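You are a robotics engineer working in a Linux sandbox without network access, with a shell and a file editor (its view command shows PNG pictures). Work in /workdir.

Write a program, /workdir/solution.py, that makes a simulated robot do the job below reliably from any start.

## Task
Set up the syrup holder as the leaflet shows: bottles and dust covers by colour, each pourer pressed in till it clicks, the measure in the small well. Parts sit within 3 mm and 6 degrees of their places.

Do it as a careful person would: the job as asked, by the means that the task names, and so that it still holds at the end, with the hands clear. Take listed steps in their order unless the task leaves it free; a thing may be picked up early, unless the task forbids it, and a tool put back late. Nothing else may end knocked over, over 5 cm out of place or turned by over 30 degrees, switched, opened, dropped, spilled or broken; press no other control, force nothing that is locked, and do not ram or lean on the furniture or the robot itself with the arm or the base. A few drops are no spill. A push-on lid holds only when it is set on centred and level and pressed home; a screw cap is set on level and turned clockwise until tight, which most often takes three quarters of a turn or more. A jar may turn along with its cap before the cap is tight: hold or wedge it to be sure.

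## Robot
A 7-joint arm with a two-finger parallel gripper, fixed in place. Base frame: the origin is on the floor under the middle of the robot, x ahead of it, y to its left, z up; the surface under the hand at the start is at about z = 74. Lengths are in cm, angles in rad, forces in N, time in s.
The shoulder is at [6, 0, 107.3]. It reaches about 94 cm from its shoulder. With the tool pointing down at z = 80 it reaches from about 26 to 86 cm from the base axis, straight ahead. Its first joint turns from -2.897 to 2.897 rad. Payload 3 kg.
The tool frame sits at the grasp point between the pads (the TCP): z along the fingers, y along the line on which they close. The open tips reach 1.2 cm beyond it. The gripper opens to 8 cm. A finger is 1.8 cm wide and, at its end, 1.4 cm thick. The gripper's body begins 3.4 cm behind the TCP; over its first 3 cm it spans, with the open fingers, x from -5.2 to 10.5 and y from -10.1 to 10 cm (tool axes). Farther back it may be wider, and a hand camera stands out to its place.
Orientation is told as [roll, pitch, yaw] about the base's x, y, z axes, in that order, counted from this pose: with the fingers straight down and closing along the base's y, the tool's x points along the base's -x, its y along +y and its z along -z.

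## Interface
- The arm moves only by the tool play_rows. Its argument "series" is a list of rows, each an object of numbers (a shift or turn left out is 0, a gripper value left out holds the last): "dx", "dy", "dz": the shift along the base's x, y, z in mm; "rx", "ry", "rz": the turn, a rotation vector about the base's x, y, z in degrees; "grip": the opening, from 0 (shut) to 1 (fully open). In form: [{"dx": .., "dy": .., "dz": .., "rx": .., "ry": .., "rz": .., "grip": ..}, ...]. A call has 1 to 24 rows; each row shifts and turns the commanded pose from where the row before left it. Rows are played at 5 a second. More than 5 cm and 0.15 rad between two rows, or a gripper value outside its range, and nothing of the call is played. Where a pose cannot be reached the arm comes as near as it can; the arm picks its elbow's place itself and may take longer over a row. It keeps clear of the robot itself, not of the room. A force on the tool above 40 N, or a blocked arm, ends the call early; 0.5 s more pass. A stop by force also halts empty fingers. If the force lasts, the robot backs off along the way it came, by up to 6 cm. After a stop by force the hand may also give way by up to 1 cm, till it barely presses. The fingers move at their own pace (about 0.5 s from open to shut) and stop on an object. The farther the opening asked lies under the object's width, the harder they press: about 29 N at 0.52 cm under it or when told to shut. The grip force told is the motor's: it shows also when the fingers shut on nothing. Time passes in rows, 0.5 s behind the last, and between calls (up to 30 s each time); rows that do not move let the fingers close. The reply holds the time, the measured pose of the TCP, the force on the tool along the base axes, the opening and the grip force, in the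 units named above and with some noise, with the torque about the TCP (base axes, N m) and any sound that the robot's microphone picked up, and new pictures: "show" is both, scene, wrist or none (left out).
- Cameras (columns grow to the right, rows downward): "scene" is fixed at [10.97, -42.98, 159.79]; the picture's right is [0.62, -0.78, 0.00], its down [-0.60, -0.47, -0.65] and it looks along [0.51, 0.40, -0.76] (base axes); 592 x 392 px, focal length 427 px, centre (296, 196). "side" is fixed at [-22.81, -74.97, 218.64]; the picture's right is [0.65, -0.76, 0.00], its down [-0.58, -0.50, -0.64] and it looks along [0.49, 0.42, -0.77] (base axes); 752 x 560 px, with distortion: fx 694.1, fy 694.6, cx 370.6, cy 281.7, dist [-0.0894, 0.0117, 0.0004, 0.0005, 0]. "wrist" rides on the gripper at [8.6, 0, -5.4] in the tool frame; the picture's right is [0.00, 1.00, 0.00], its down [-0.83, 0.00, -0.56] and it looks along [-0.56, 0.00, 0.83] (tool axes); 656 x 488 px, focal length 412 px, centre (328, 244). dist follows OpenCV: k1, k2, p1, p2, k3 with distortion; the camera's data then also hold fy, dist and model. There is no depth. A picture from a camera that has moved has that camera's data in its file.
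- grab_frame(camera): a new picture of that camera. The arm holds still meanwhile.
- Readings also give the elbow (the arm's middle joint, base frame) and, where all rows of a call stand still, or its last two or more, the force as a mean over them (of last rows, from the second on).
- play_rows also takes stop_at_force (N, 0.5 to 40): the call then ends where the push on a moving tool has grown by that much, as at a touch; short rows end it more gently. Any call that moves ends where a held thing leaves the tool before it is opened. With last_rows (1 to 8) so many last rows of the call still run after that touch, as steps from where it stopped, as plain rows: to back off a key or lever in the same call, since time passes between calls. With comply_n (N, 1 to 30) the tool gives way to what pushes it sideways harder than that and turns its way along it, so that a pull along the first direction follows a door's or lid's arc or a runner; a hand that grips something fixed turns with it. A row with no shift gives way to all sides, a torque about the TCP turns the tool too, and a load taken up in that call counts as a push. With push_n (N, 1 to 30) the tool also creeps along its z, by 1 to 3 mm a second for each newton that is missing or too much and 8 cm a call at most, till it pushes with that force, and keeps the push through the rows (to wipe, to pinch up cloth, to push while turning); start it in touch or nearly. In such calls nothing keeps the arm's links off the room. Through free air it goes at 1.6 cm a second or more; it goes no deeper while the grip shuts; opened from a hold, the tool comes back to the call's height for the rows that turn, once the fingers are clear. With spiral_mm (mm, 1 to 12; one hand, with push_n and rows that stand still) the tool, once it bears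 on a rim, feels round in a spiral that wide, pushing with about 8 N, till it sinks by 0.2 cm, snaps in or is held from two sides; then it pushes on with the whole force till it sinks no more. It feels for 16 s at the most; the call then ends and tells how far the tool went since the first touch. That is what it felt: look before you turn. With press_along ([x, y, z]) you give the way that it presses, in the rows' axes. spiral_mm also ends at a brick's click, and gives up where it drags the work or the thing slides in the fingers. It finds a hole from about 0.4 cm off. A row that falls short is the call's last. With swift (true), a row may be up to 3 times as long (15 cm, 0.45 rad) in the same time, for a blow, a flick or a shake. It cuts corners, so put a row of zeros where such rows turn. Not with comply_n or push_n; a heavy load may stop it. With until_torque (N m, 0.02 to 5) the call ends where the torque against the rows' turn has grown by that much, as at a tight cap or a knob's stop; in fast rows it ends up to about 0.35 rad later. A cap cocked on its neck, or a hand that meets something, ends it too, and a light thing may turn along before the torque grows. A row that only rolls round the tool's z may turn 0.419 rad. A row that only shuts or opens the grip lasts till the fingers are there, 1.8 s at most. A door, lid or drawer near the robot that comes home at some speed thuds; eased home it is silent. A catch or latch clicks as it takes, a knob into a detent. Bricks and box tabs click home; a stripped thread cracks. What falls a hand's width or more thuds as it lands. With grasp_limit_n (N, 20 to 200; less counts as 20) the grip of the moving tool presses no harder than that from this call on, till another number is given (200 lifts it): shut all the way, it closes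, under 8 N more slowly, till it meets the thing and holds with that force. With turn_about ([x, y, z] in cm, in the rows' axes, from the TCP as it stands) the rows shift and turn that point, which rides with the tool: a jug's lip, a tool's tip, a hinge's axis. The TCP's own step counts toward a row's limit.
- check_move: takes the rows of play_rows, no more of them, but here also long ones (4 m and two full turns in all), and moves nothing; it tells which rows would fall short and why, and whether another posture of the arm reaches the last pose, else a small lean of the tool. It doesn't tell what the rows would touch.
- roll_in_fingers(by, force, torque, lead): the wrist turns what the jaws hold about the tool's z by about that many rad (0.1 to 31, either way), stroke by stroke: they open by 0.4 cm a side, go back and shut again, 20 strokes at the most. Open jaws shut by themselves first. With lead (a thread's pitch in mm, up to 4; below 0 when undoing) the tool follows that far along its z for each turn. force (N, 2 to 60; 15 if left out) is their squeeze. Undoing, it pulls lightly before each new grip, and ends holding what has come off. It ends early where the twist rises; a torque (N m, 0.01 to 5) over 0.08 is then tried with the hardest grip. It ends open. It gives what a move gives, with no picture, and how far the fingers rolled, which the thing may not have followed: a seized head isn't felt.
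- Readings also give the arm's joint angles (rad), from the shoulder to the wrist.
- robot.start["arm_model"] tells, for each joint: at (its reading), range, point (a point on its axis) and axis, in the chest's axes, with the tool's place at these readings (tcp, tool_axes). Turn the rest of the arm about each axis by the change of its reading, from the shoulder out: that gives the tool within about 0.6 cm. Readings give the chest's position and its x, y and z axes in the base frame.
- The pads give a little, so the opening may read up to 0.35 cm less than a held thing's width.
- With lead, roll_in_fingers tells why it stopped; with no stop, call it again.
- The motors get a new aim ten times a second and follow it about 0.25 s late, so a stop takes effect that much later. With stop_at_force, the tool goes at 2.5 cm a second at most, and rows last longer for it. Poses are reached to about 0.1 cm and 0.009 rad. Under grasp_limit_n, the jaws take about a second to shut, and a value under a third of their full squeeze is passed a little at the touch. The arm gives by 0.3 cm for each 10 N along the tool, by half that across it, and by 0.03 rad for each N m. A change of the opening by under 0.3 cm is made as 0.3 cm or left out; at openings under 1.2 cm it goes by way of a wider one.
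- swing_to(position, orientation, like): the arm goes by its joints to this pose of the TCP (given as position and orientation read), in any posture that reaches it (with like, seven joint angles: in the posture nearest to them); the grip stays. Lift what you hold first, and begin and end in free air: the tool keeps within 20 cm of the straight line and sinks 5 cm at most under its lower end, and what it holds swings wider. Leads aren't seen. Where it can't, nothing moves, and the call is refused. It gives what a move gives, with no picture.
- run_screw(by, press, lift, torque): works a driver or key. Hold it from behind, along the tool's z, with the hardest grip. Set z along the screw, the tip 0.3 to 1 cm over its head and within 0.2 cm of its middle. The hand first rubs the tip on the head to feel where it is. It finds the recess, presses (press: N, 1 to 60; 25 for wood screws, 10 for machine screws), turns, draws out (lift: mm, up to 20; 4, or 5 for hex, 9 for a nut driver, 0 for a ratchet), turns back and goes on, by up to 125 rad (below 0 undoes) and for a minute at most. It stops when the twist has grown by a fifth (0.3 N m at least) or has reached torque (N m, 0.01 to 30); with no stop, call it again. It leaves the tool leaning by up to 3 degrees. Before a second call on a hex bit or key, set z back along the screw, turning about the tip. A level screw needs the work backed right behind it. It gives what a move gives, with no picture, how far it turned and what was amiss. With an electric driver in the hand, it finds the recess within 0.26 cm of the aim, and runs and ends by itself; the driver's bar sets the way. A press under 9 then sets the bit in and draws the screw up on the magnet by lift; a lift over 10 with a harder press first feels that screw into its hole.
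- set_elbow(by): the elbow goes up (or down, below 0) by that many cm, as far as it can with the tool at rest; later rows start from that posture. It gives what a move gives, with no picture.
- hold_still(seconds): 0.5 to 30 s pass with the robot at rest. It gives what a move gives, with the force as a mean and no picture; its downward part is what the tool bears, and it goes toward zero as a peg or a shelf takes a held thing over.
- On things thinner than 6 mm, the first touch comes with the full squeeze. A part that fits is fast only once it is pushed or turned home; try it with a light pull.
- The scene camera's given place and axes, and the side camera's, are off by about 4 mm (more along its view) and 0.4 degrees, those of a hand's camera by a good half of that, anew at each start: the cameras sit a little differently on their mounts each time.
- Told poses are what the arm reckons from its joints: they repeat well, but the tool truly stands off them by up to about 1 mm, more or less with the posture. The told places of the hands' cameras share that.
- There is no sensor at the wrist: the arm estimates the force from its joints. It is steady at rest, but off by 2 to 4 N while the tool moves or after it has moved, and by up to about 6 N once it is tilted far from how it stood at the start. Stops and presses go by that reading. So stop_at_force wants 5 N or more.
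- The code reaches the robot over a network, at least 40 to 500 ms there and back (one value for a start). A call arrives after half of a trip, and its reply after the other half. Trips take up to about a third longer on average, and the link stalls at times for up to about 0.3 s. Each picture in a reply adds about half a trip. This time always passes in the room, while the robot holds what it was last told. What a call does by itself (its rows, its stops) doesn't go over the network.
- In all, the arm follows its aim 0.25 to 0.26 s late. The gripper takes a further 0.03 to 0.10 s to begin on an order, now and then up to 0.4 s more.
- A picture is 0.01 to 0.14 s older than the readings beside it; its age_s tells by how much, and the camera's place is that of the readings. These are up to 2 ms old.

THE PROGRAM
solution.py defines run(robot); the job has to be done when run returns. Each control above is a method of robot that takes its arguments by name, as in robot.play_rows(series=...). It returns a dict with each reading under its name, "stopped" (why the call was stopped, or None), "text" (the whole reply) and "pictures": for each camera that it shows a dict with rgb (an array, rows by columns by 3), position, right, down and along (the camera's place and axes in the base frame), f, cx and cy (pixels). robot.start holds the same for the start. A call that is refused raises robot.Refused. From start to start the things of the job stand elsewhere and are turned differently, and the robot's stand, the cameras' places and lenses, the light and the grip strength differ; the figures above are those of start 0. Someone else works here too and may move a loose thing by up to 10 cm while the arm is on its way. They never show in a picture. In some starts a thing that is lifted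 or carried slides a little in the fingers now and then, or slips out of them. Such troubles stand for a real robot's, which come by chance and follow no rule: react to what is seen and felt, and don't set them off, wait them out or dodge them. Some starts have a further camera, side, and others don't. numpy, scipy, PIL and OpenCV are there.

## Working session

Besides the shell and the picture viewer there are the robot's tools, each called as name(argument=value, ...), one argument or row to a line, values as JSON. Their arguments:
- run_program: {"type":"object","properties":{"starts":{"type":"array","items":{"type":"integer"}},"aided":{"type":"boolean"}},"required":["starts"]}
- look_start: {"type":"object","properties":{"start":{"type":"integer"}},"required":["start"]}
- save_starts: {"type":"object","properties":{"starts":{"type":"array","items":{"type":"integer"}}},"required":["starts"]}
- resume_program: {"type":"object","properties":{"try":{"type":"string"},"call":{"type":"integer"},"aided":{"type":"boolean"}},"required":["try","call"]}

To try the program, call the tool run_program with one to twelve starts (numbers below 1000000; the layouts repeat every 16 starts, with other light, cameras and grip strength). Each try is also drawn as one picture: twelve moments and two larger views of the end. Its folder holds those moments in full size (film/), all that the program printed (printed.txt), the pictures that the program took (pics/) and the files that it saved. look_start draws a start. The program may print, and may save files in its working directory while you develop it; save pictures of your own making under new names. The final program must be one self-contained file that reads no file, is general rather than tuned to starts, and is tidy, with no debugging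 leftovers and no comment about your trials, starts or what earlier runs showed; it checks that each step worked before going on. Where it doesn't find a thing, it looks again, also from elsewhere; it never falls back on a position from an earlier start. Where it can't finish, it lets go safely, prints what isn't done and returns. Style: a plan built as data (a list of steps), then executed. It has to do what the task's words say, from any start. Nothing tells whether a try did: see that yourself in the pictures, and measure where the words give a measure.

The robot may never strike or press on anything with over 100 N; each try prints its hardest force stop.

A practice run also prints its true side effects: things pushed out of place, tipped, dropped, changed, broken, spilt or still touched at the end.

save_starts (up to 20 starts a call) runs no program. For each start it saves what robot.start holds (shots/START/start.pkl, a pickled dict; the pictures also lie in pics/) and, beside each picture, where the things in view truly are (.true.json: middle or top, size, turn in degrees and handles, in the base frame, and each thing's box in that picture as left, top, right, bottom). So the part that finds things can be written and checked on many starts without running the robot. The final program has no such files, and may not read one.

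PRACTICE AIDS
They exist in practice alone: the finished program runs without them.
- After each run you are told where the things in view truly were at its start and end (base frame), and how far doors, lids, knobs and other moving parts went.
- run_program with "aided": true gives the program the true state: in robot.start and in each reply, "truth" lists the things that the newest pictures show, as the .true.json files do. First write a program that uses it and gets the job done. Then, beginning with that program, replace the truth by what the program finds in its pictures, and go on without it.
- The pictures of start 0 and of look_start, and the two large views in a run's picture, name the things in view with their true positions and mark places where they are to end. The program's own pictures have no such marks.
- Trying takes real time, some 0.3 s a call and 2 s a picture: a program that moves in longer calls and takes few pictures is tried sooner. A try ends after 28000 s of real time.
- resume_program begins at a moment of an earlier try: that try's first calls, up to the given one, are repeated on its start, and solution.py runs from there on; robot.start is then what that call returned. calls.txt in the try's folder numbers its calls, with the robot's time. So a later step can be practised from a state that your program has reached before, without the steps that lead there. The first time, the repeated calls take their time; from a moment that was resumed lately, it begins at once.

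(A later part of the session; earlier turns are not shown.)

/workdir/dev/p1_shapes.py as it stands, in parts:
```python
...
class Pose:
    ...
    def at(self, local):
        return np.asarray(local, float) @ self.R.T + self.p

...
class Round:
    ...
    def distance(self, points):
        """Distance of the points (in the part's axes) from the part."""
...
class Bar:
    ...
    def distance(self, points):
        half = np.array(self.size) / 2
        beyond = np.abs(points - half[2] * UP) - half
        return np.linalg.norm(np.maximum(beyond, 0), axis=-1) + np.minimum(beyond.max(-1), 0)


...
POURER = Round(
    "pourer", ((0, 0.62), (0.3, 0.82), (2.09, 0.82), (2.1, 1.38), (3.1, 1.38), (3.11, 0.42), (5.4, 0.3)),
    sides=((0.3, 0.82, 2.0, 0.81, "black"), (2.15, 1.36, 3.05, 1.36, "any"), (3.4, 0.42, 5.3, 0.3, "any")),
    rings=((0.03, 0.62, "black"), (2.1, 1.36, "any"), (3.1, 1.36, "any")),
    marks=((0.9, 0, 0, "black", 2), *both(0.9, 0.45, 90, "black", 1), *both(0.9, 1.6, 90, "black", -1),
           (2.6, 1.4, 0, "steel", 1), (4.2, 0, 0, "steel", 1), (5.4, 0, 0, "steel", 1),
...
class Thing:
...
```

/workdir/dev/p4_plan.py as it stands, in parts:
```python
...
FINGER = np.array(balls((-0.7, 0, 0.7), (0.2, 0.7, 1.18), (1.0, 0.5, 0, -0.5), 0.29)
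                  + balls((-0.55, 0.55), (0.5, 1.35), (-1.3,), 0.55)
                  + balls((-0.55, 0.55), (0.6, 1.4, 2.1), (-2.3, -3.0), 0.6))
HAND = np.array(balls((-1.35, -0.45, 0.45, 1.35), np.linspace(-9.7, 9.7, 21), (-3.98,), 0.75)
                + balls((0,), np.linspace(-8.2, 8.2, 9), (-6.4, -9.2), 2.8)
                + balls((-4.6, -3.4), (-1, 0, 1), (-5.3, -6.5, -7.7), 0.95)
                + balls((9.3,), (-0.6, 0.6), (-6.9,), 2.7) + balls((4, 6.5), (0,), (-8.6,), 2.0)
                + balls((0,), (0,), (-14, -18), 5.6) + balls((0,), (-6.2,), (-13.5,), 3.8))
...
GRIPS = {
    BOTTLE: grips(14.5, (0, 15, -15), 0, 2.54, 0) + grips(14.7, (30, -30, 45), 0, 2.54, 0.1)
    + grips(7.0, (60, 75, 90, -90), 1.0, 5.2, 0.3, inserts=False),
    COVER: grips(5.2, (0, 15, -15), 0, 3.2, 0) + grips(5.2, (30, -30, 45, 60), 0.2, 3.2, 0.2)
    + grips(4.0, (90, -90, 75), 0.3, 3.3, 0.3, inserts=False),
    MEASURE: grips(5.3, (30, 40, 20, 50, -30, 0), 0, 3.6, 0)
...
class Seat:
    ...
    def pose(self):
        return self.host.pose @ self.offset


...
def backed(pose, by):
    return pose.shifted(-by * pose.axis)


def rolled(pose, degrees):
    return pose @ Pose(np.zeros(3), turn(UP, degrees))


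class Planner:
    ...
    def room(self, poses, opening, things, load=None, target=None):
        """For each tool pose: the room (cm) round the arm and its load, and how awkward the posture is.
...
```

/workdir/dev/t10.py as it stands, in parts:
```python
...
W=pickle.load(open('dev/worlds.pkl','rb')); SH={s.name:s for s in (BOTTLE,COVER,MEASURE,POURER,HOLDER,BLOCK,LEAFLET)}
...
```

```bash
cd /workdir; cat > dev/t12.py <<'E'
for f in ('p1_shapes.py','p2_vision.py','p3_arm.py','p4_plan.py','viz.py'): exec(open('/workdir/dev/'+f).read())
for i in (0,1,4,5,13):
  g=GRIPS[POURER][i]
  for op in (g.width+0.6,g.width+2):
    f=FINGER+(0,op/2,0,0); h=np.vstack([HAND,f,f*(1,-1,1,1)])
    for roll in (0,180):
        P=(rolled(Pose(np.zeros(3)),roll)@g.pose).at(h[:,:3]); d=POURER.distance(P)-h[:,3]; j=d.argmin(); print(i,round(op,1),roll,d[j].round(2),h[j],P[j],end=' | ')
    print()
E
python3 dev/t12.py; grep -n "def span" -A2 dev/p1_shapes.py
```

```text
0 1.4 0 0.1 [0.   0.9  1.   0.29] [0.  0.9 3.5] | 0 1.4 180 0.1 [0.   0.9  1.   0.29] [-0.  -0.9  3.5] | 
0 2.8 0 0.13 [-0.45  0.   -3.98  0.75] [0.45 0.   8.48] | 0 2.8 180 0.13 [ 0.45  0.   -3.98  0.75] [ 0.45 -0.    8.48] | 
1 3.4 0 0.21 [0.   1.88 0.5  0.29] [0.11 1.88 2.8 ] | 1 3.4 180 0.21 [0.   1.88 0.5  0.29] [-0.11 -1.88  2.8 ] | 
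1 4.8 0 0.91 [0.   2.58 0.5  0.29] [0.11 2.58 2.8 ] | 1 4.8 180 0.91 [-1.35  0.   -3.98  0.75] [ 2.45 -0.    6.72] | 
4 3.4 0 0.21 [0.   1.88 0.5  0.29] [0.11 1.88 2.79] | 4 3.4 180 0.21 [0.   1.88 0.5  0.29] [-0.11 -1.88  2.79] | 
4 4.8 0 0.91 [0.   2.58 0.5  0.29] [0.11 2.58 2.79] | 4 4.8 180 0.52 [-1.35  0.   -3.98  0.75] [ 2.11 -0.    6.92] | 
5 3.4 0 0.21 [0.7  1.88 1.   0.29] [-0.04  1.88  2.55] | 5 3.4 180 0.21 [0.7  1.88 1.   0.29] [ 0.04 -1.88  2.55] | 
5 4.8 0 0.91 [0.7  2.58 1.   0.29] [-0.04  2.58  2.55] | 5 4.8 180 0.45 [-1.35  0.   -3.98  0.75] [ 2.11 -0.    7.52] | 
13 1.6 0 0.04 [ 0.   -1.    1.    0.29] [-1.15 -0.    1.6 ] | 13 1.6 180 0.04 [ 0.   -1.    1.    0.29] [1.15 0.   1.6 ] | 
13 3.0 0 0.04 [ 0.   -1.7   1.    0.29] [-1.15 -0.    0.9 ] | 13 3.0 180 0.04 [ 0.   -1.7   1.    0.29] [1.15 0.   0.9 ] | 
160:    def span(self):
161-        return max(self.height, 2 * self.bend[1][2] - self.height) if self.bend else self.height + 2
162-
--
215:    def span(self):
216-        return float(np.linalg.norm(self.size))
217-
```

```bash
cd /workdir; cat > dev/t12.py <<'E'
exec(open('dev/t10.py').read().split('for k in map')[0])
O=[Thing(SH[n],Pose(p,R),c) for n,c,p,R in W[8]]
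p=[t for t in O if t.shape is POURER][0]; print(p.pose.p,p.pose.R)
for gi in (0,5):
  g=GRIPS[POURER][gi]; tool=rolled(p.pose,180*(gi==0))@g.pose
  for t in O:
    r=PL.room([backed(tool,b) for b in (0,1.5,3.5,7)],g.width+2,[t],target=p)[0]
    if r.min()<0.5: print(gi,t.name,t is p,r)
E
python3 dev/t12.py
```

```text
[57.57 16.2  74.5 ] [[ 0.17  0.99  0.  ]
 [-0.99  0.17 -0.  ]
 [-0.   -0.    1.  ]]
0 pourer True [-0.17  1.97  2.15  5.  ]
5 holder False [-5. -5. -5. -5.]
5 pourer block False [-5. -5. -5. -5.]
5 leaflet False [-5. -5. -5. -5.]
5 red bottle False [-5. -5. -5. -5.]
5 yellow bottle False [-5. -5. -5. -5.]
5 green bottle False [-5. -5. -5. -5.]
5 purple bottle False [-5. -5. -5. -5.]
5 red dust cover False [-5. -5. -5. -5.]
5 yellow dust cover False [-5. -5. -5. -5.]
5 green dust cover False [-5. -5. -5. -5.]
5 purple dust cover False [-5. -5. -5. -5.]
5 copper measure False [-5. -5. -5. -5.]
5 pourer True [-5. -5. -5. -5.]
5 pourer False [-5. -5. -5. -5.]
5 pourer False [-5. -5. -5. -5.]
5 pourer False [-5. -5. -5. -5.]
```

```bash
cd /workdir; ls; ls dev; wc -l dev/*.py; cat dev/p1_shapes.py
```

```text
dev
mont.py
pics
runs
shots
solution.py
start0
tr.py
v
base0.py
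cal.pkl
camutil.py
colstat.py
p.sh
p1_shapes.py
p2_vision.py
p3_arm.py
p4_plan.py
t1.py
t10.py
t11.py
t12.py
t2.py
t3.py
t4.py
t5.py
t6.py
t7.py
t8.py
t9.py
viz.py
worlds.pkl
x_survey.py
   32 dev/base0.py
   28 dev/camutil.py
   29 dev/colstat.py
  307 dev/p1_shapes.py
  371 dev/p2_vision.py
  120 dev/p3_arm.py
  196 dev/p4_plan.py
   16 dev/t1.py
   24 dev/t10.py
   16 dev/t11.py
    8 dev/t12.py
    6 dev/t2.py
   17 dev/t3.py
   17 dev/t4.py
   10 dev/t5.py
   24 dev/t6.py
   24 dev/t7.py
   29 dev/t8.py
   29 dev/t9.py
   34 dev/viz.py
   31 dev/x_survey.py
 1368 total
"""Sets up the syrup holder: bottles, pourers, dust covers and the measure.

Lengths are in cm, forces in N, angles in degrees unless a name says rad.
All that is seen is seen with the hand's camera, by fitting the outlines of
known shapes to the edges in its pictures.
"""
from dataclasses import dataclass, field, replace
from itertools import product

import cv2
import numpy as np
from scipy.spatial.transform import Rotation

COLOURS = ("red", "yellow", "green", "purple")
X, Y, UP = np.eye(3)
FINGERS_DOWN = np.diag([-1.0, 1.0, -1.0])


# ---------------------------------------------------------------- geometry

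def unit(v):
    v = np.asarray(v, float)
    return v / np.maximum(np.linalg.norm(v, axis=-1, keepdims=True), 1e-9)


def turn(axis, degrees):
    return Rotation.from_rotvec(np.radians(degrees) * unit(axis)).as_matrix()


def rotvec(matrix):
    return Rotation.from_matrix(matrix).as_rotvec()


def heading(degrees):
    a = np.radians(degrees)
    return np.stack([np.cos(a), np.sin(a), np.zeros_like(a)], -1)


def bearing(v):
    return float(np.degrees(np.arctan2(v[1], v[0])))


def angle(a, b):
    return float(np.degrees(np.arccos(np.clip(unit(a) @ unit(b), -1, 1))))


def wrap(degrees):
    return (degrees + 180) % 360 - 180


def gap(a, b):
    """Level distance between two points."""
    return float(np.hypot(*(np.asarray(a)[:2] - np.asarray(b)[:2])))


def align(a, b):
    """The least rotation that takes direction a to direction b."""
    return turn(np.cross(a, b), angle(a, b))


def ramp(x, low, high):
    return np.clip((x - low) / (high - low), 0, 1)


@dataclass(frozen=True, eq=False)
class Pose:
    p: np.ndarray
    R: np.ndarray = field(default_factory=lambda: np.eye(3))

    @property
    def axis(self):
        return self.R[:, 2]

    def at(self, local):
        return np.asarray(local, float) @ self.R.T + self.p

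    def local(self, points):
        return (np.asarray(points, float) - self.p) @ self.R

    def inverse(self):
        return Pose(-self.p @ self.R, self.R.T)

    def __matmul__(self, other):
        return Pose(self.at(other.p), self.R @ other.R)

    def shifted(self, by):
        return Pose(self.p + by, self.R)

    def turned(self, rotation, about):
        return Pose(about + rotation @ (self.p - about), rotation @ self.R)

    def towards(self, other, share):
        spin = Rotation.from_rotvec(share * rotvec(other.R @ self.R.T))
        return Pose(self.p + share * (other.p - self.p), spin.as_matrix() @ self.R)


def tool_axes(yaw, lean=0.0):
    """Fingers down, the camera facing the bearing yaw, the tips leant that way."""
    return turn(UP, yaw) @ turn(Y, -lean) @ FINGERS_DOWN


# ------------------------------------------------------------------ shapes

def ring_points(centre, radius, count):
    spokes = heading(np.arange(count) * 360.0 / count)
    return np.asarray(centre) + radius * spokes, np.cross(UP, spokes)


def line_points(a, b, spacing):
    a, b = np.asarray(a, float), np.asarray(b, float)
    count = max(3, int(np.linalg.norm(b - a) / spacing))
    share = (np.arange(count)[:, None] + 0.5) / count
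    return a + share * (b - a), np.tile(unit(b - a), (count, 1))


def cone_sides(eye, a, b, radius_a, radius_b, spacing):
    """The two lines that bound the cone from a to b as seen from the eye."""
    a, b = np.asarray(a, float), np.asarray(b, float)
    axis = unit(b - a)
    height = (eye - a) @ axis
    out = eye - a - height * axis
    reach = radius_a + (radius_b - radius_a) * height / np.linalg.norm(b - a)
    cos = reach / max(np.linalg.norm(out), 1e-6)
    if abs(cos) > 0.98:
        return []
    across = np.sqrt(1 - cos ** 2) * np.cross(axis, unit(out))
    return [line_points(a + radius_a * e, b + radius_b * e, spacing)
            for e in (cos * unit(out) + across, cos * unit(out) - across)]


@dataclass(frozen=True, eq=False)
class Round:
    """A part that is round about its z axis, with its foot at the origin.

    profile: (height, radius) of the outside, from foot to top.
    sides:   (height, radius, height, radius, tint) of walls whose outline shows.
    rings:   (height, radius, tint) of circles that show.
    marks:   (height, radius, degrees from the side facing the camera, tint,
             weight) of spots that have that tint or, weighing below 0, lack it.
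    rests:   (height of the foot, slope of the axis) as it lies on its side.
    A tint names a colour map of a View; "own" stands for the part's colour.
    """
    name: str
    profile: tuple
    sides: tuple
    rings: tuple
    marks: tuple
    rests: tuple
    spacing: float
    bend: tuple = ()

    @property
    def height(self):
        return self.profile[-1][0]

    def radius(self, height):
        return np.interp(height, *zip(*self.profile), left=0, right=0)

    @property
    def span(self):
        return max(self.height, 2 * self.bend[1][2] - self.height) if self.bend else self.height + 2

    def skin(self):
        """Points all over the outside."""
        heights = np.union1d([h for h, _ in self.profile], np.arange(0, self.height, 2.0))
        return np.vstack([ring_points(h * UP, self.radius(h), 10)[0] for h in heights] + list(self.bend[:2]))

    def hides(self, points, eye):
        """Which of the points (in the part's axes) lie behind the part."""
        steps = 0.12 * 1.16 ** np.arange(36)
        along = points[:, None] + steps[:, None] * unit(eye - points)[:, None]
        inside = np.hypot(along[..., 0], along[..., 1]) < self.radius(along[..., 2]) - 0.04
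        return inside.any(1)

    def outline(self, eye):
        pieces = []
        for h0, r0, h1, r1, tint in self.sides:
            lines = cone_sides(eye, h0 * UP, h1 * UP, r0, r1, self.spacing)
            pieces += [(*line, tint) for line in lines]
        for h, r, tint in self.rings:
            pieces.append((*ring_points(h * UP, r, int(6.3 * r / self.spacing)), tint))
        if self.bend:
            pieces += [(*line, "any") for line in cone_sides(eye, *self.bend, self.spacing)]
        return pieces

    def distance(self, points):
        """Distance of the points (in the part's axes) from the part."""
        spot = np.stack([points[..., 2], np.hypot(points[..., 0], points[..., 1])], -1)
        corners = np.array([(0, 0), *self.profile, (self.height, 0)], float)
        start, run = corners[:-1], np.diff(corners, axis=0)
        offset = spot[..., None, :] - start
        share = np.clip((offset * run).sum(-1) / (run * run).sum(-1), 0, 1)
        away = np.linalg.norm(offset - share[..., None] * run, axis=-1).min(-1)
        away = np.where(spot[..., 1] < self.radius(spot[..., 0]), -away, away)
        if self.bend:
            knee, tip, radius, _ = (np.array(v) for v in self.bend)
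            share = np.clip((points - knee) @ (tip - knee) / np.sum((tip - knee) ** 2), 0, 0.92)
            nearest = knee + share[..., None] * (tip - knee)
            away = np.minimum(away, np.linalg.norm(points - nearest, axis=-1) - 0.8 * radius)
        return away


@dataclass(frozen=True, eq=False)
class Bar:
    """A bar along x with round holes (x, radius); the origin is under its middle."""
    name: str
    size: tuple
    holes: tuple = ()

    @property
    def height(self):
        return self.size[2]

    @property
    def span(self):
        return float(np.linalg.norm(self.size))

    def hides(self, points, eye):
        steps = 0.15 * 1.2 ** np.arange(24)
        along = points[:, None] + steps[:, None] * unit(eye - points)[:, None]
        inside = self.distance(along) < -0.05
        for x, radius in self.holes:
            inside &= np.hypot(along[..., 0] - x, along[..., 1]) > radius
        return inside.any(1)

    def outline(self, eye):
        x, y, z = self.size[0] / 2, self.size[1] / 2, self.size[2]
        corners = [(x, y, z), (-x, y, z), (-x, -y, z), (x, -y, z)]
        pieces = [(*line_points(a, b, 1.0), "any")
                  for a, b in zip(corners, corners[1:] + corners[:1])]
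        return pieces + [(*ring_points((at, 0, z), r, int(14 * r)), "any") for at, r in self.holes]

    def distance(self, points):
        half = np.array(self.size) / 2
        beyond = np.abs(points - half[2] * UP) - half
        return np.linalg.norm(np.maximum(beyond, 0), axis=-1) + np.minimum(beyond.max(-1), 0)


def both(height, radius, degrees, tint, weight):
    return (height, radius, degrees, tint, weight), (height, radius, -degrees, tint, weight)


BOTTLE = Round(
    "bottle", ((0, 2.6), (10.4, 2.6), (13.2, 1.27), (16, 1.27)),
    sides=((0.5, 2.6, 4.4, 2.6, "any"), (4.5, 2.62, 9.0, 2.62, "any"), (9.1, 2.6, 10.3, 2.6, "any"),
           (10.8, 2.42, 13.0, 1.37, "any"), (13.4, 1.27, 16, 1.27, "any")),
    rings=((4.5, 2.62, "any"), (5.0, 2.62, "any"), (8.5, 2.62, "any"), (9.0, 2.62, "any"), (16, 1.27, "any")),
    marks=((11.3, 0, 0, "own", 3), (4.75, 2.6, 0, "own", 1), (8.75, 2.6, 0, "own", 1),
           *both(4.75, 2.6, 45, "own", 0.5), *both(8.75, 2.6, 45, "own", 0.5),
           *both(6.7, 3.6, 90, "own", -1), *both(11.3, 3.4, 90, "own", -1), (1.5, 2.6, 0, "own", -1)),
    rests=((2.6, 0),), spacing=0.45)
COVER = Round(
    "dust cover", ((0, 1.8), (7.4, 1.5), (7.9, 1.1)),
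    sides=((0.2, 1.79, 7.3, 1.5, "own"),),
    rings=((0, 1.8, "own"), (7.6, 1.45, "own")),
    marks=((4, 0, 0, "own", 1), (1, 0, 0, "own", 1), (7, 0, 0, "own", 1),
           *both(2, 1.1, 90, "own", 1), *both(6.5, 0.9, 90, "own", 1),
           *both(2, 2.5, 90, "own", -1), *both(6.5, 2.2, 90, "own", -1)),
    rests=((1.8, -2.3),), spacing=0.35)
MEASURE = Round(
    "measure", ((0, 1.8), (6.2, 1.8)),
    sides=((0.2, 1.8, 6.0, 1.8, "any"),),
    rings=((0, 1.8, "any"), (6.2, 1.66, "any")),
    marks=((3.1, 0, 0, "own", 1), (1, 0, 0, "own", 1), (6.2, 0, 0, "hollow", 2),
           *both(2, 1.1, 90, "own", 1), *both(5.5, 1.0, 90, "own", 1),
           *both(2, 2.5, 90, "own", -1), *both(5.5, 2.5, 90, "own", -1)),
    rests=((1.8, 0),), spacing=0.35)
POURER = Round(
    "pourer", ((0, 0.62), (0.3, 0.82), (2.09, 0.82), (2.1, 1.38), (3.1, 1.38), (3.11, 0.42), (5.4, 0.3)),
    sides=((0.3, 0.82, 2.0, 0.81, "black"), (2.15, 1.36, 3.05, 1.36, "any"), (3.4, 0.42, 5.3, 0.3, "any")),
    rings=((0.03, 0.62, "black"), (2.1, 1.36, "any"), (3.1, 1.36, "any")),
    marks=((0.9, 0, 0, "black", 2), *both(0.9, 0.45, 90, "black", 1), *both(0.9, 1.6, 90, "black", -1),
           (2.6, 1.4, 0, "steel", 1), (4.2, 0, 0, "steel", 1), (5.4, 0, 0, "steel", 1),
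           (-1.2, 0, 0, "black", -1), (4.2, 0, 0, "black", -1)),
    rests=((1.45, -1), (0.7, 18.4)), spacing=0.18,
    bend=((0, 0, 5.4), (0.73, 0, 7.55), 0.3, 0.19))
HOLDER = Bar("holder", (33, 7.6, 4.0), ((-12.5, 2.67), (-5.5, 2.67), (1.5, 2.67), (8.5, 2.67), (13.7, 1.87)))
LEAFLET = Bar("leaflet", (42, 29.7, 0.4))
BLOCK = Bar("pourer block", (20, 4.4, 2.6), tuple((x, 0.97) for x in (-7.5, -2.5, 2.5, 7.5)))


@dataclass(eq=False)
class Thing:
    shape: object
    pose: Pose
    colour: str = ""
    match: float = 0.0

    @property
    def name(self):
        return f"{self.colour} {self.shape.name}".strip()

    @property
    def middle(self):
        return self.pose.at(self.shape.height / 2 * UP)

    @property
    def tilt(self):
        return angle(self.pose.axis, UP)

    def placed(self, pose):
        return replace(self, pose=pose)

    def distance(self, points):
        return self.shape.distance(self.pose.local(points))
```

```bash
cd /workdir; cat dev/p2_vision.py
```

```text
# ---------------------------------------------------------------- pictures

TABLE_RGB = np.array([175, 125, 72]) / 255
FINGER_HULL = np.array([(x, y, z) for x in (-1.05, 1.05) for y, z in (
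    (-0.05, 1.25), (1.5, 1.25), (-0.05, -0.8), (2.7, -2.6), (0.3, -3.4), (2.7, -3.4))])


def table_colour(pictures):
    """The colour of the table top, which fills most of these pictures."""
    rgb = np.concatenate([p["rgb"][:350:4, ::4].reshape(-1, 3) for p in pictures]) / 255
    wood = (rgb[:, 0] > 1.12 * rgb[:, 1]) & (rgb[:, 1] > 1.15 * rgb[:, 2]) & (rgb[:, 0] > 0.3)
    return np.median(rgb[wood] if wood.any() else rgb, 0)


def sample(image, pixels):
    """The image's values at these pixel places, interpolated."""
    flat = pixels.reshape(-1, 2).astype(np.float32) - 0.5
    count = len(flat)
    flat = np.pad(flat, ((0, 1024 - count % 1024), (0, 0))).reshape(-1, 1024, 2)
    values = cv2.remap(image, flat, None, cv2.INTER_LINEAR, borderMode=cv2.BORDER_REPLICATE)
    return values.reshape(-1, *image.shape[2:])[:count].reshape(pixels.shape[:-1] + image.shape[2:])


class View:
    """A picture of the hand's camera; mount corrects the camera's told pose."""

    def __init__(self, picture, tool, opening, mount, wood):
        axes = np.array([picture[k] for k in ("right", "down", "along")], float).T
        self.told = Pose(np.array(picture["position"], float), Rotation.from_matrix(axes).as_matrix())
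        self.camera = self.told @ mount
        self.tool = tool
        self.focal = float(picture["f"])
        self.centre = np.array([picture["cx"], picture["cy"]], float)
        self.rgb = (picture["rgb"] / 255 * TABLE_RGB / wood).astype(np.float32)
        logs = np.log(cv2.GaussianBlur(self.rgb, (0, 0), 0.8) + 0.08)
        self.shades = logs @ np.float32([[1 / 3, 2, 0], [1 / 3, -2, 1.5], [1 / 3, 0, -1.5]])
        self.tints = {}
        self.clear = np.zeros(self.rgb.shape[:2], np.uint8)
        self.clear[4:-4, 4:-4] = 1
        for side in (1, -1):
            corners, _ = self.project(tool.at((FINGER_HULL + opening / 2 * Y) * (1, side, 1)))
            hull = cv2.convexHull(corners.astype(np.int32))
            cv2.fillConvexPoly(self.clear, hull, 0)
            cv2.polylines(self.clear, [hull], True, 0, 9)

    def project(self, points):
        local = self.camera.local(points)
        depth = np.maximum(local[..., 2], 0.5)
        return self.centre + self.focal * local[..., :2] / depth[..., None], depth

    def shows(self, pixels):
        return sample(self.clear, pixels) > 0

    def tint(self, name):
        """How much each pixel has the named look, from 0 to 1."""
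        if name not in self.tints:
            hsv = cv2.cvtColor(cv2.GaussianBlur(self.rgb, (0, 0), 1.0), cv2.COLOR_RGB2HSV)
            hue, sat, val = (hsv[..., 0] + 130) % 360 - 130, hsv[..., 1], hsv[..., 2]
            lit = ramp(val, 0.1, 0.17)
            looks = {
                "red": lambda: ramp(hue, -14, -8) * ramp(hue, 15, 11) * ramp(sat, 0.18, 0.27)
                * ramp(val, 0.3, 0.42),
                "yellow": lambda: ramp(hue + 22 * (sat - 0.6).clip(0), 37, 41) * ramp(hue, 62, 55)
                * ramp(sat, 0.25, 0.38) * lit,
                "green": lambda: ramp(hue, 50, 65) * ramp(hue, 175, 155) * ramp(sat, 0.12, 0.22) * lit,
                "purple": lambda: ramp(hue, -110, -95) * ramp(hue, -4, -14) * ramp(sat, 0.1, 0.2) * lit,
                "copper": lambda: ramp(hue, 10, 15) * ramp(hue, 29.5, 26) * ramp(sat, 0.63, 0.73),
                "hollow": lambda: ramp(hue, 20, 14) * ramp(sat, 0.55, 0.7) * ramp(val, 0.52, 0.4),
                "black": lambda: ramp(val, 0.4, 0.28) * ramp(sat * val, 0.13, 0.08),
                "steel": lambda: cv2.dilate(ramp(sat, 0.4, 0.26) * ramp(val, 0.33, 0.48), np.ones((3, 3))),
                "pale": lambda: ramp(val, 0.6, 0.74) * ramp(sat, 0.54, 0.49) * ramp(hue, 30, 32.5)
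                * ramp(hue, 42, 38) * ramp(sat, 0.2, 0.3),
                "paper": lambda: ramp(sat, 0.3, 0.22) * ramp(val, 0.5, 0.62),
            }
            self.tints[name] = looks[name]().astype(np.float32)
        return self.tints[name]


def edges(view, thing, reach, others=()):
    """Pairs the points of the thing's outline with edges up to reach pixels off.

    Returns the points, the pixels by which each moves for a cm along the base's
    axes, how far off its edge is, and how clear that edge is.
    """
    eye = thing.pose.local(view.camera.p)
    pieces = thing.shape.outline(eye)
    nothing = np.zeros((0, 3)), np.zeros((0, 3)), np.zeros(0), np.zeros(0)
    if not pieces:
        return nothing
    local = np.concatenate([piece[0] for piece in pieces])
    tangents = np.concatenate([piece[1] for piece in pieces]) @ thing.pose.R.T
    tints = np.concatenate([[piece[2]] * len(piece[0]) for piece in pieces])
    points = thing.pose.at(local)
    pixels, depth = view.project(points)
    keep = view.shows(pixels) & (depth > 2) & ~thing.shape.hides(local, eye)
    for other in others:
        if other is not thing and keep.any() and is_between(other, view.camera.p, thing):
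            keep[keep] = ~other.shape.hides(other.pose.local(points[keep]), other.pose.local(view.camera.p))
    points, tangents, tints, pixels = points[keep], tangents[keep], tints[keep], pixels[keep]
    if not keep.any():
        return nothing
    normals = unit(view.project(points + 0.01 * tangents)[0] - pixels)[:, ::-1] * (1, -1)
    moves = np.stack([((view.project(points + 0.01 * e)[0] - pixels) * normals).sum(1) / 0.01
                      for e in np.eye(3)], 1)

    half = int(np.ceil(reach)) + 3
    across = np.arange(-half, half + 1.0)
    spots = pixels[:, None] + across[:, None] * normals[:, None]
    beside = 1.2 * normals[:, None, ::-1] * (1, -1)
    shades = sum(sample(view.shades, spots + k * beside) for k in (-1, 0, 1)) / 3
    slope = np.linalg.norm(shades[:, 2:] - shades[:, :-2], axis=-1)
    before, here, after = slope[:, :-2], slope[:, 1:-1], slope[:, 2:]
    clear = here ** 2 / (here ** 2 + 0.11 ** 2) * (here >= before) * (here > after)
    for name in set(tints) - {"any"}:
        rows = tints == name
        tint = sample(view.tint(thing.colour if name == "own" else name), spots[rows])
        clear[rows] *= 0.2 + 0.8 * ramp(np.abs(tint[:, 4:] - tint[:, :-4]), 0.1, 0.5)
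    offsets = across[2:-2] + 0.5 * (after - before) / np.maximum(2 * here - before - after, 1e-6)
    clear *= view.shows(spots[:, 2:-2])
    merit = clear * (0.3 + here) ** 0.5 * np.exp(-(across[2:-2] / reach) ** 2)
    best = np.arange(len(points)), merit.argmax(1)
    return points, moves, np.where(merit[best] > 0, offsets[best], 0), clear[best]


def is_between(other, eye, thing):
    """Whether the other thing may hide some of the thing from the eye."""
    sight = thing.middle - eye
    share = np.clip((other.middle - eye) @ sight / (sight @ sight), 0, 1)
    return np.linalg.norm(eye + share * sight - other.middle) < (other.shape.span + share * thing.shape.span) / 2


def solve(rows, offsets, clear, reach, spread, drift):
    """The robust least-squares step for unknowns with that prior spread."""
    step = np.zeros(rows.shape[1])
    for _ in range(3):
        weight = clear / (1 + ((offsets - rows @ step) / (0.45 * reach)) ** 2) ** 2
        weighted = rows.T * weight / (1 + 0.3 * reach ** 2)
        step = np.linalg.solve(weighted @ rows + np.diag(spread ** -2.0),
                               weighted @ offsets - drift / spread ** 2)
    return step


def match(thing, views, others=()):
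    """The share of the thing's outline that the views bear out."""
    found = [edges(view, thing, 2, others)[2:] for view in views]
    offsets, clear = (np.concatenate(part) for part in zip(*found))
    return float((clear * np.exp(-(offsets / 1.5) ** 2)).sum() / max(len(clear), 25))


def fit(thing, views, spread, others=(), slack=0.6, axes=np.eye(3), pivot=None):
    """The thing, moved until its outline lies on the edges in the views.

    spread: how far it may shift along the axes (cm) and turn about them (degrees).
    slack:  how far off its outline may be at first (cm).
    """
    spread = np.maximum(np.array(spread, float) * np.repeat([1, np.pi / 180], 3), 1e-5)
    hinge = thing.pose.local(thing.middle if pivot is None else pivot)
    others = [other for other in others if other is not thing]
    drift = np.zeros(6)
    for shrink in (1, 0.7, 0.5, 0.35, 0.2, 0.1, 0):
        centre = thing.pose.at(hinge)
        rows, offsets, clear, reaches = [], [], [], []
        for view in views:
            reach = max(2.0, shrink * slack * view.focal / np.linalg.norm(view.camera.p - centre))
            points, moves, offset, weight = edges(view, thing, reach, others)
            rows.append(np.hstack([moves @ axes, np.cross(points - centre, moves) @ axes]))
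            offsets.append(offset)
            clear.append(weight)
            reaches.append(np.full(len(offset), reach))
        step = solve(*map(np.concatenate, (rows, offsets, clear, reaches)), spread, drift)
        drift += step
        spin = Rotation.from_rotvec(axes @ step[3:]).as_matrix()
        thing = thing.placed(thing.pose.turned(spin, centre).shifted(axes @ step[:3]))
    return replace(thing, match=match(thing, views, others))


def calibrate(holder, views):
    """The camera's true pose in its told one, and the holder, from views all round it."""
    mount, drift = Pose(np.zeros(3)), np.zeros(12)
    spread = np.array([3, 3, 0.4, 1e-5, 1e-5, 0.2] + [0.3] * 3 + [0.006] * 3)
    for reach in (10, 8, 6, 4, 3, 2, 2, 2):
        rows, offsets, clear = [], [], []
        for view in views:
            points, moves, offset, weight = edges(view, holder, reach)
            eye = view.camera
            rows.append(np.hstack([moves, np.cross(points - holder.middle, moves),
                                   -moves @ eye.R, -np.cross(points - eye.p, moves) @ eye.R]))
            offsets.append(offset)
            clear.append(weight)
        step = solve(*map(np.concatenate, (rows, offsets, clear)), reach, spread, drift)
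        drift += step
        spin = Rotation.from_rotvec(step[3:6]).as_matrix()
        holder = holder.placed(holder.pose.turned(spin, holder.middle).shifted(step[:3]))
        mount = mount @ Pose(step[6:9], Rotation.from_rotvec(step[9:]).as_matrix())
        for view in views:
            view.camera = view.told @ mount
    return mount, replace(holder, match=match(holder, views))


# ----------------------------------------------------------------- finding

ON_TABLE = (3, 3, 0, 0, 0, 20)
COLLAR = 2.6


def level_grid(centre, half, spacing):
    steps = np.arange(-half, half + 1e-6, spacing)
    x, y = np.meshgrid(steps, steps, indexing="ij")
    return np.stack([x, y, np.zeros_like(x)], -1) + centre


def mean_tint(views, name, points):
    """The mean of a tint at the points, over the views that show them."""
    total, count = np.zeros(points.shape[:-1]), np.zeros(points.shape[:-1])
    for view in views:
        pixels, _ = view.project(points)
        seen = view.shows(pixels)
        total += seen * sample(view.tint(name), pixels)
        count += seen
    return total / np.maximum(count, 1)


def find_holder(views, table):
    """The holder, from the row of round rims that its wells make."""
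    best, spacing = None, 0.25
    for view in views:
        sight = view.camera.axis
        grid = level_grid(view.camera.p + sight * (table + HOLDER.height - view.camera.p[2]) / sight[2], 45, spacing)
        pixels, _ = view.project(grid)
        flat = cv2.GaussianBlur(sample(view.shades, pixels), (0, 0), 0.8)
        slopes, seen = np.gradient(flat, axis=(0, 1)), view.shows(pixels)
        rims = np.zeros(seen.shape, np.float32)
        for spoke in heading(np.arange(24) * 15.0):
            slope = np.linalg.norm(spoke[0] * slopes[0] + spoke[1] * slopes[1], axis=-1)
            cross = np.linalg.norm(spoke[1] * slopes[0] - spoke[0] * slopes[1], axis=-1)
            shift = np.round(-HOLDER.holes[0][1] * spoke[:2] / spacing).astype(int)
            rims += np.roll(seen * ramp(slope - cross, 0.02, 0.12), shift, (0, 1)) / 24
        rims = cv2.dilate(rims, np.ones((3, 3)))
        for yaw in range(0, 180, 2):
            shifts = [np.round(-(x + 2) * heading(yaw)[:2] / spacing).astype(int) for x, _ in HOLDER.holes[:4]]
            row = sum(np.roll(rims, shift, (0, 1)) for shift in shifts)
            if best is None or row.max() > best[0]:
                best = row.max(), grid[np.unravel_index(row.argmax(), row.shape)], yaw, view
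    _, middle, yaw, view = best
    guesses = [Pose(middle - HOLDER.height * UP + x * heading(y), turn(UP, y))
               for y in (yaw, yaw + 180) for x in (2, -5, 9)]
    return max((fit(Thing(HOLDER, pose), [view], ON_TABLE, slack=0.8) for pose in guesses), key=lambda t: t.match)


def find_block(views, centre, others=()):
    """The pourer block, from its pale top, within 30 cm of a point on the table."""
    spacing = 0.5
    grid = level_grid(centre + BLOCK.height * UP, 40, spacing)
    pale = mean_tint(views, "pale", grid).astype(np.float32)
    pale[np.linalg.norm(grid - centre, axis=-1) > 40] = 0
    guesses = []
    for yaw in range(0, 180, 5):
        away = BLOCK.distance(level_grid(UP, 13, spacing) @ turn(UP, yaw))
        top, rim = away <= 0, (away > 0.4) & (away < 2)
        score = cv2.filter2D(pale, -1, np.float32(top / top.sum() - rim / rim.sum()))
        score[np.linalg.norm(grid - centre, axis=-1) > 30] = 0
        spot = grid[np.unravel_index(score.argmax(), score.shape)]
        guesses.append((score.max(), Pose(spot - BLOCK.height * UP, turn(UP, yaw))))
    guesses.sort(key=lambda guess: -guess[0])
    return max((fit(Thing(BLOCK, pose), views, ON_TABLE, others, 0.8) for _, pose in guesses[:3]),
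               key=lambda t: t.match)


def find_leaflet(views, holder):
    """The leaflet, from its white face, which leans back behind the holder."""
    def standing(x, y, yaw):
        foot = holder.pose @ Pose(np.array([x, y, 0.0]), turn(UP, yaw) @ turn(X, 63))
        return foot @ Pose(LEAFLET.size[1] / 2 * Y - LEAFLET.height * UP)

    spots = level_grid(LEAFLET.height * UP, 24, 2.0).reshape(-1, 3)
    away = LEAFLET.distance(spots)
    face, rim = spots[away <= 0], spots[(away > 0.5) & (away < 3.5) & (spots[:, 1] > -LEAFLET.size[1] / 2)]
    poses = [standing(*place) for place in product(range(-21, 22, 3), range(8, 29, 2), range(-20, 21, 10))]
    inside, outside = (mean_tint(views, "paper", np.array([pose.at(part) for pose in poses])).mean(1)
                       for part in (face, rim))
    return fit(Thing(LEAFLET, poses[np.argmax(inside - outside)]), views, ON_TABLE, slack=3)


def mark_score(shape, colour, feet, axes, views):
    """How well the marks of parts with these feet and axes agree with the views."""
    total, count = np.zeros(len(feet)), np.zeros(len(feet))
    for view in views:
        sight = view.camera.p - feet
        front = unit(sight - (sight * axes).sum(1, keepdims=True) * axes)
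        beside = np.cross(axes, front)
        score, seen_weight = np.zeros(len(feet)), np.zeros(len(feet))
        for height, radius, degrees, tint, weight in shape.marks:
            spoke = radius * heading(degrees)
            pixels, _ = view.project(feet + height * axes + spoke[0] * front + spoke[1] * beside)
            seen = view.shows(pixels)
            score += seen * weight * sample(view.tint(colour if tint == "own" else tint), pixels)
            seen_weight += seen * max(weight, 0)
        total += score
        count += seen_weight
    return total / np.maximum(count, sum(max(mark[4], 0) for mark in shape.marks))


def guess_poses(shape, colour, views, ground, lying, limit):
    """The likeliest poses of a part that stands or lies over these points of the table."""
    anchor, _, _, tint, _ = shape.marks[0]
    stances = [(0.0, UP[None])]
    if lying:
        round_about = heading(np.arange(0, 360, 12.0))
        stances = [(foot, np.cos(np.radians(slope)) * round_about + np.sin(np.radians(slope)) * UP)
                   for foot, slope in shape.rests]
    feet, axes = [], []
    for foot, directions in stances:
        spots = ground + (foot + anchor * directions[0, 2]) * UP
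        tinted = mean_tint(views, colour if tint == "own" else tint, spots)
        chosen = np.argsort(-tinted)[:600 if lying else 3000]
        spots = spots[chosen[tinted[chosen] > 0.2]]
        feet.append((spots[:, None] - anchor * directions).reshape(-1, 3))
        axes.append(np.tile(directions, (len(spots), 1)))
    feet, axes = np.concatenate(feet), np.concatenate(axes)
    score = mark_score(shape, colour, feet, axes, views)
    poses = []
    while len(poses) < limit and len(score) and score.max() > 0.2:
        best = score.argmax()
        poses.append(Pose(feet[best], align(UP, axes[best])))
        score[(np.linalg.norm(feet - feet[best], axis=1) < 2) & (axes @ axes[best] > 0.75)] = 0
    return poses


def with_bend(pourer, views, others=()):
    """The pourer, turned about its own axis to where its bent spout is seen."""
    rolled = [pourer.placed(pourer.pose @ Pose(np.zeros(3), turn(UP, roll))) for roll in range(0, 360, 20)]
    spout = replace(POURER, sides=(), rings=())
    return max(rolled, key=lambda t: match(replace(t, shape=spout), views, others))


def refine(thing, views, others=(), slack=0.6):
    """A thing that rests near where it is thought to be, fitted to the views."""
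    if thing.tilt < 1:
        spread = (2, 2, 0, 0, 0, 0) if isinstance(thing.shape, Round) else ON_TABLE
        thing = fit(thing, views, spread, others, slack)
    elif thing.shape is POURER:
        collar = thing.pose.at(COLLAR * UP)
        thing = fit(replace(thing, shape=replace(POURER, bend=())), views, (2, 2, 0.05, 6, 6, 20), others, slack,
                    pivot=collar)
    else:
        thing = fit(thing, views, (2, 2, 0.1, 3, 3, 20), others, slack)
    if thing.shape.name == POURER.name:
        thing = with_bend(replace(thing, shape=POURER), views, others)
        free = (0.1, 0.1, 0.1, 1.5, 1.5, 15) if thing.tilt >= 1 else (0.1, 0.1, 0, 0, 0, 15)
        thing = fit(thing, views, free, others, 0.15, thing.pose.R, thing.pose.at(COLLAR * UP))
    return thing


def find_parts(shape, colour, views, ground, lying, others=(), limit=4):
    """Parts of one kind over these points of the table, the best matches first."""
    found = []
    for pose in guess_poses(shape, colour, views, ground, lying, limit):
        guess = Thing(shape, pose, colour)
        near = nearest_views(views, guess.middle)
        if near and all(other.distance(guess.middle) > 0.2 for other in others):
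            thing = max((refine(guess, near, others, slack) for slack in (0.6, 1.5)), key=lambda t: t.match)
            marks = mark_score(shape, colour, thing.pose.p[None], thing.pose.axis[None], near)[0]
            found.append(replace(thing, match=thing.match * float(ramp(marks, 0.05, 0.4))))
    return sorted(found, key=lambda t: -t.match)


def nearest_views(views, point, count=4):
    showing = [view for view in views if view.shows(view.project(point)[0])]
    return sorted(showing, key=lambda view: np.linalg.norm(view.camera.p - point))[:count]
```

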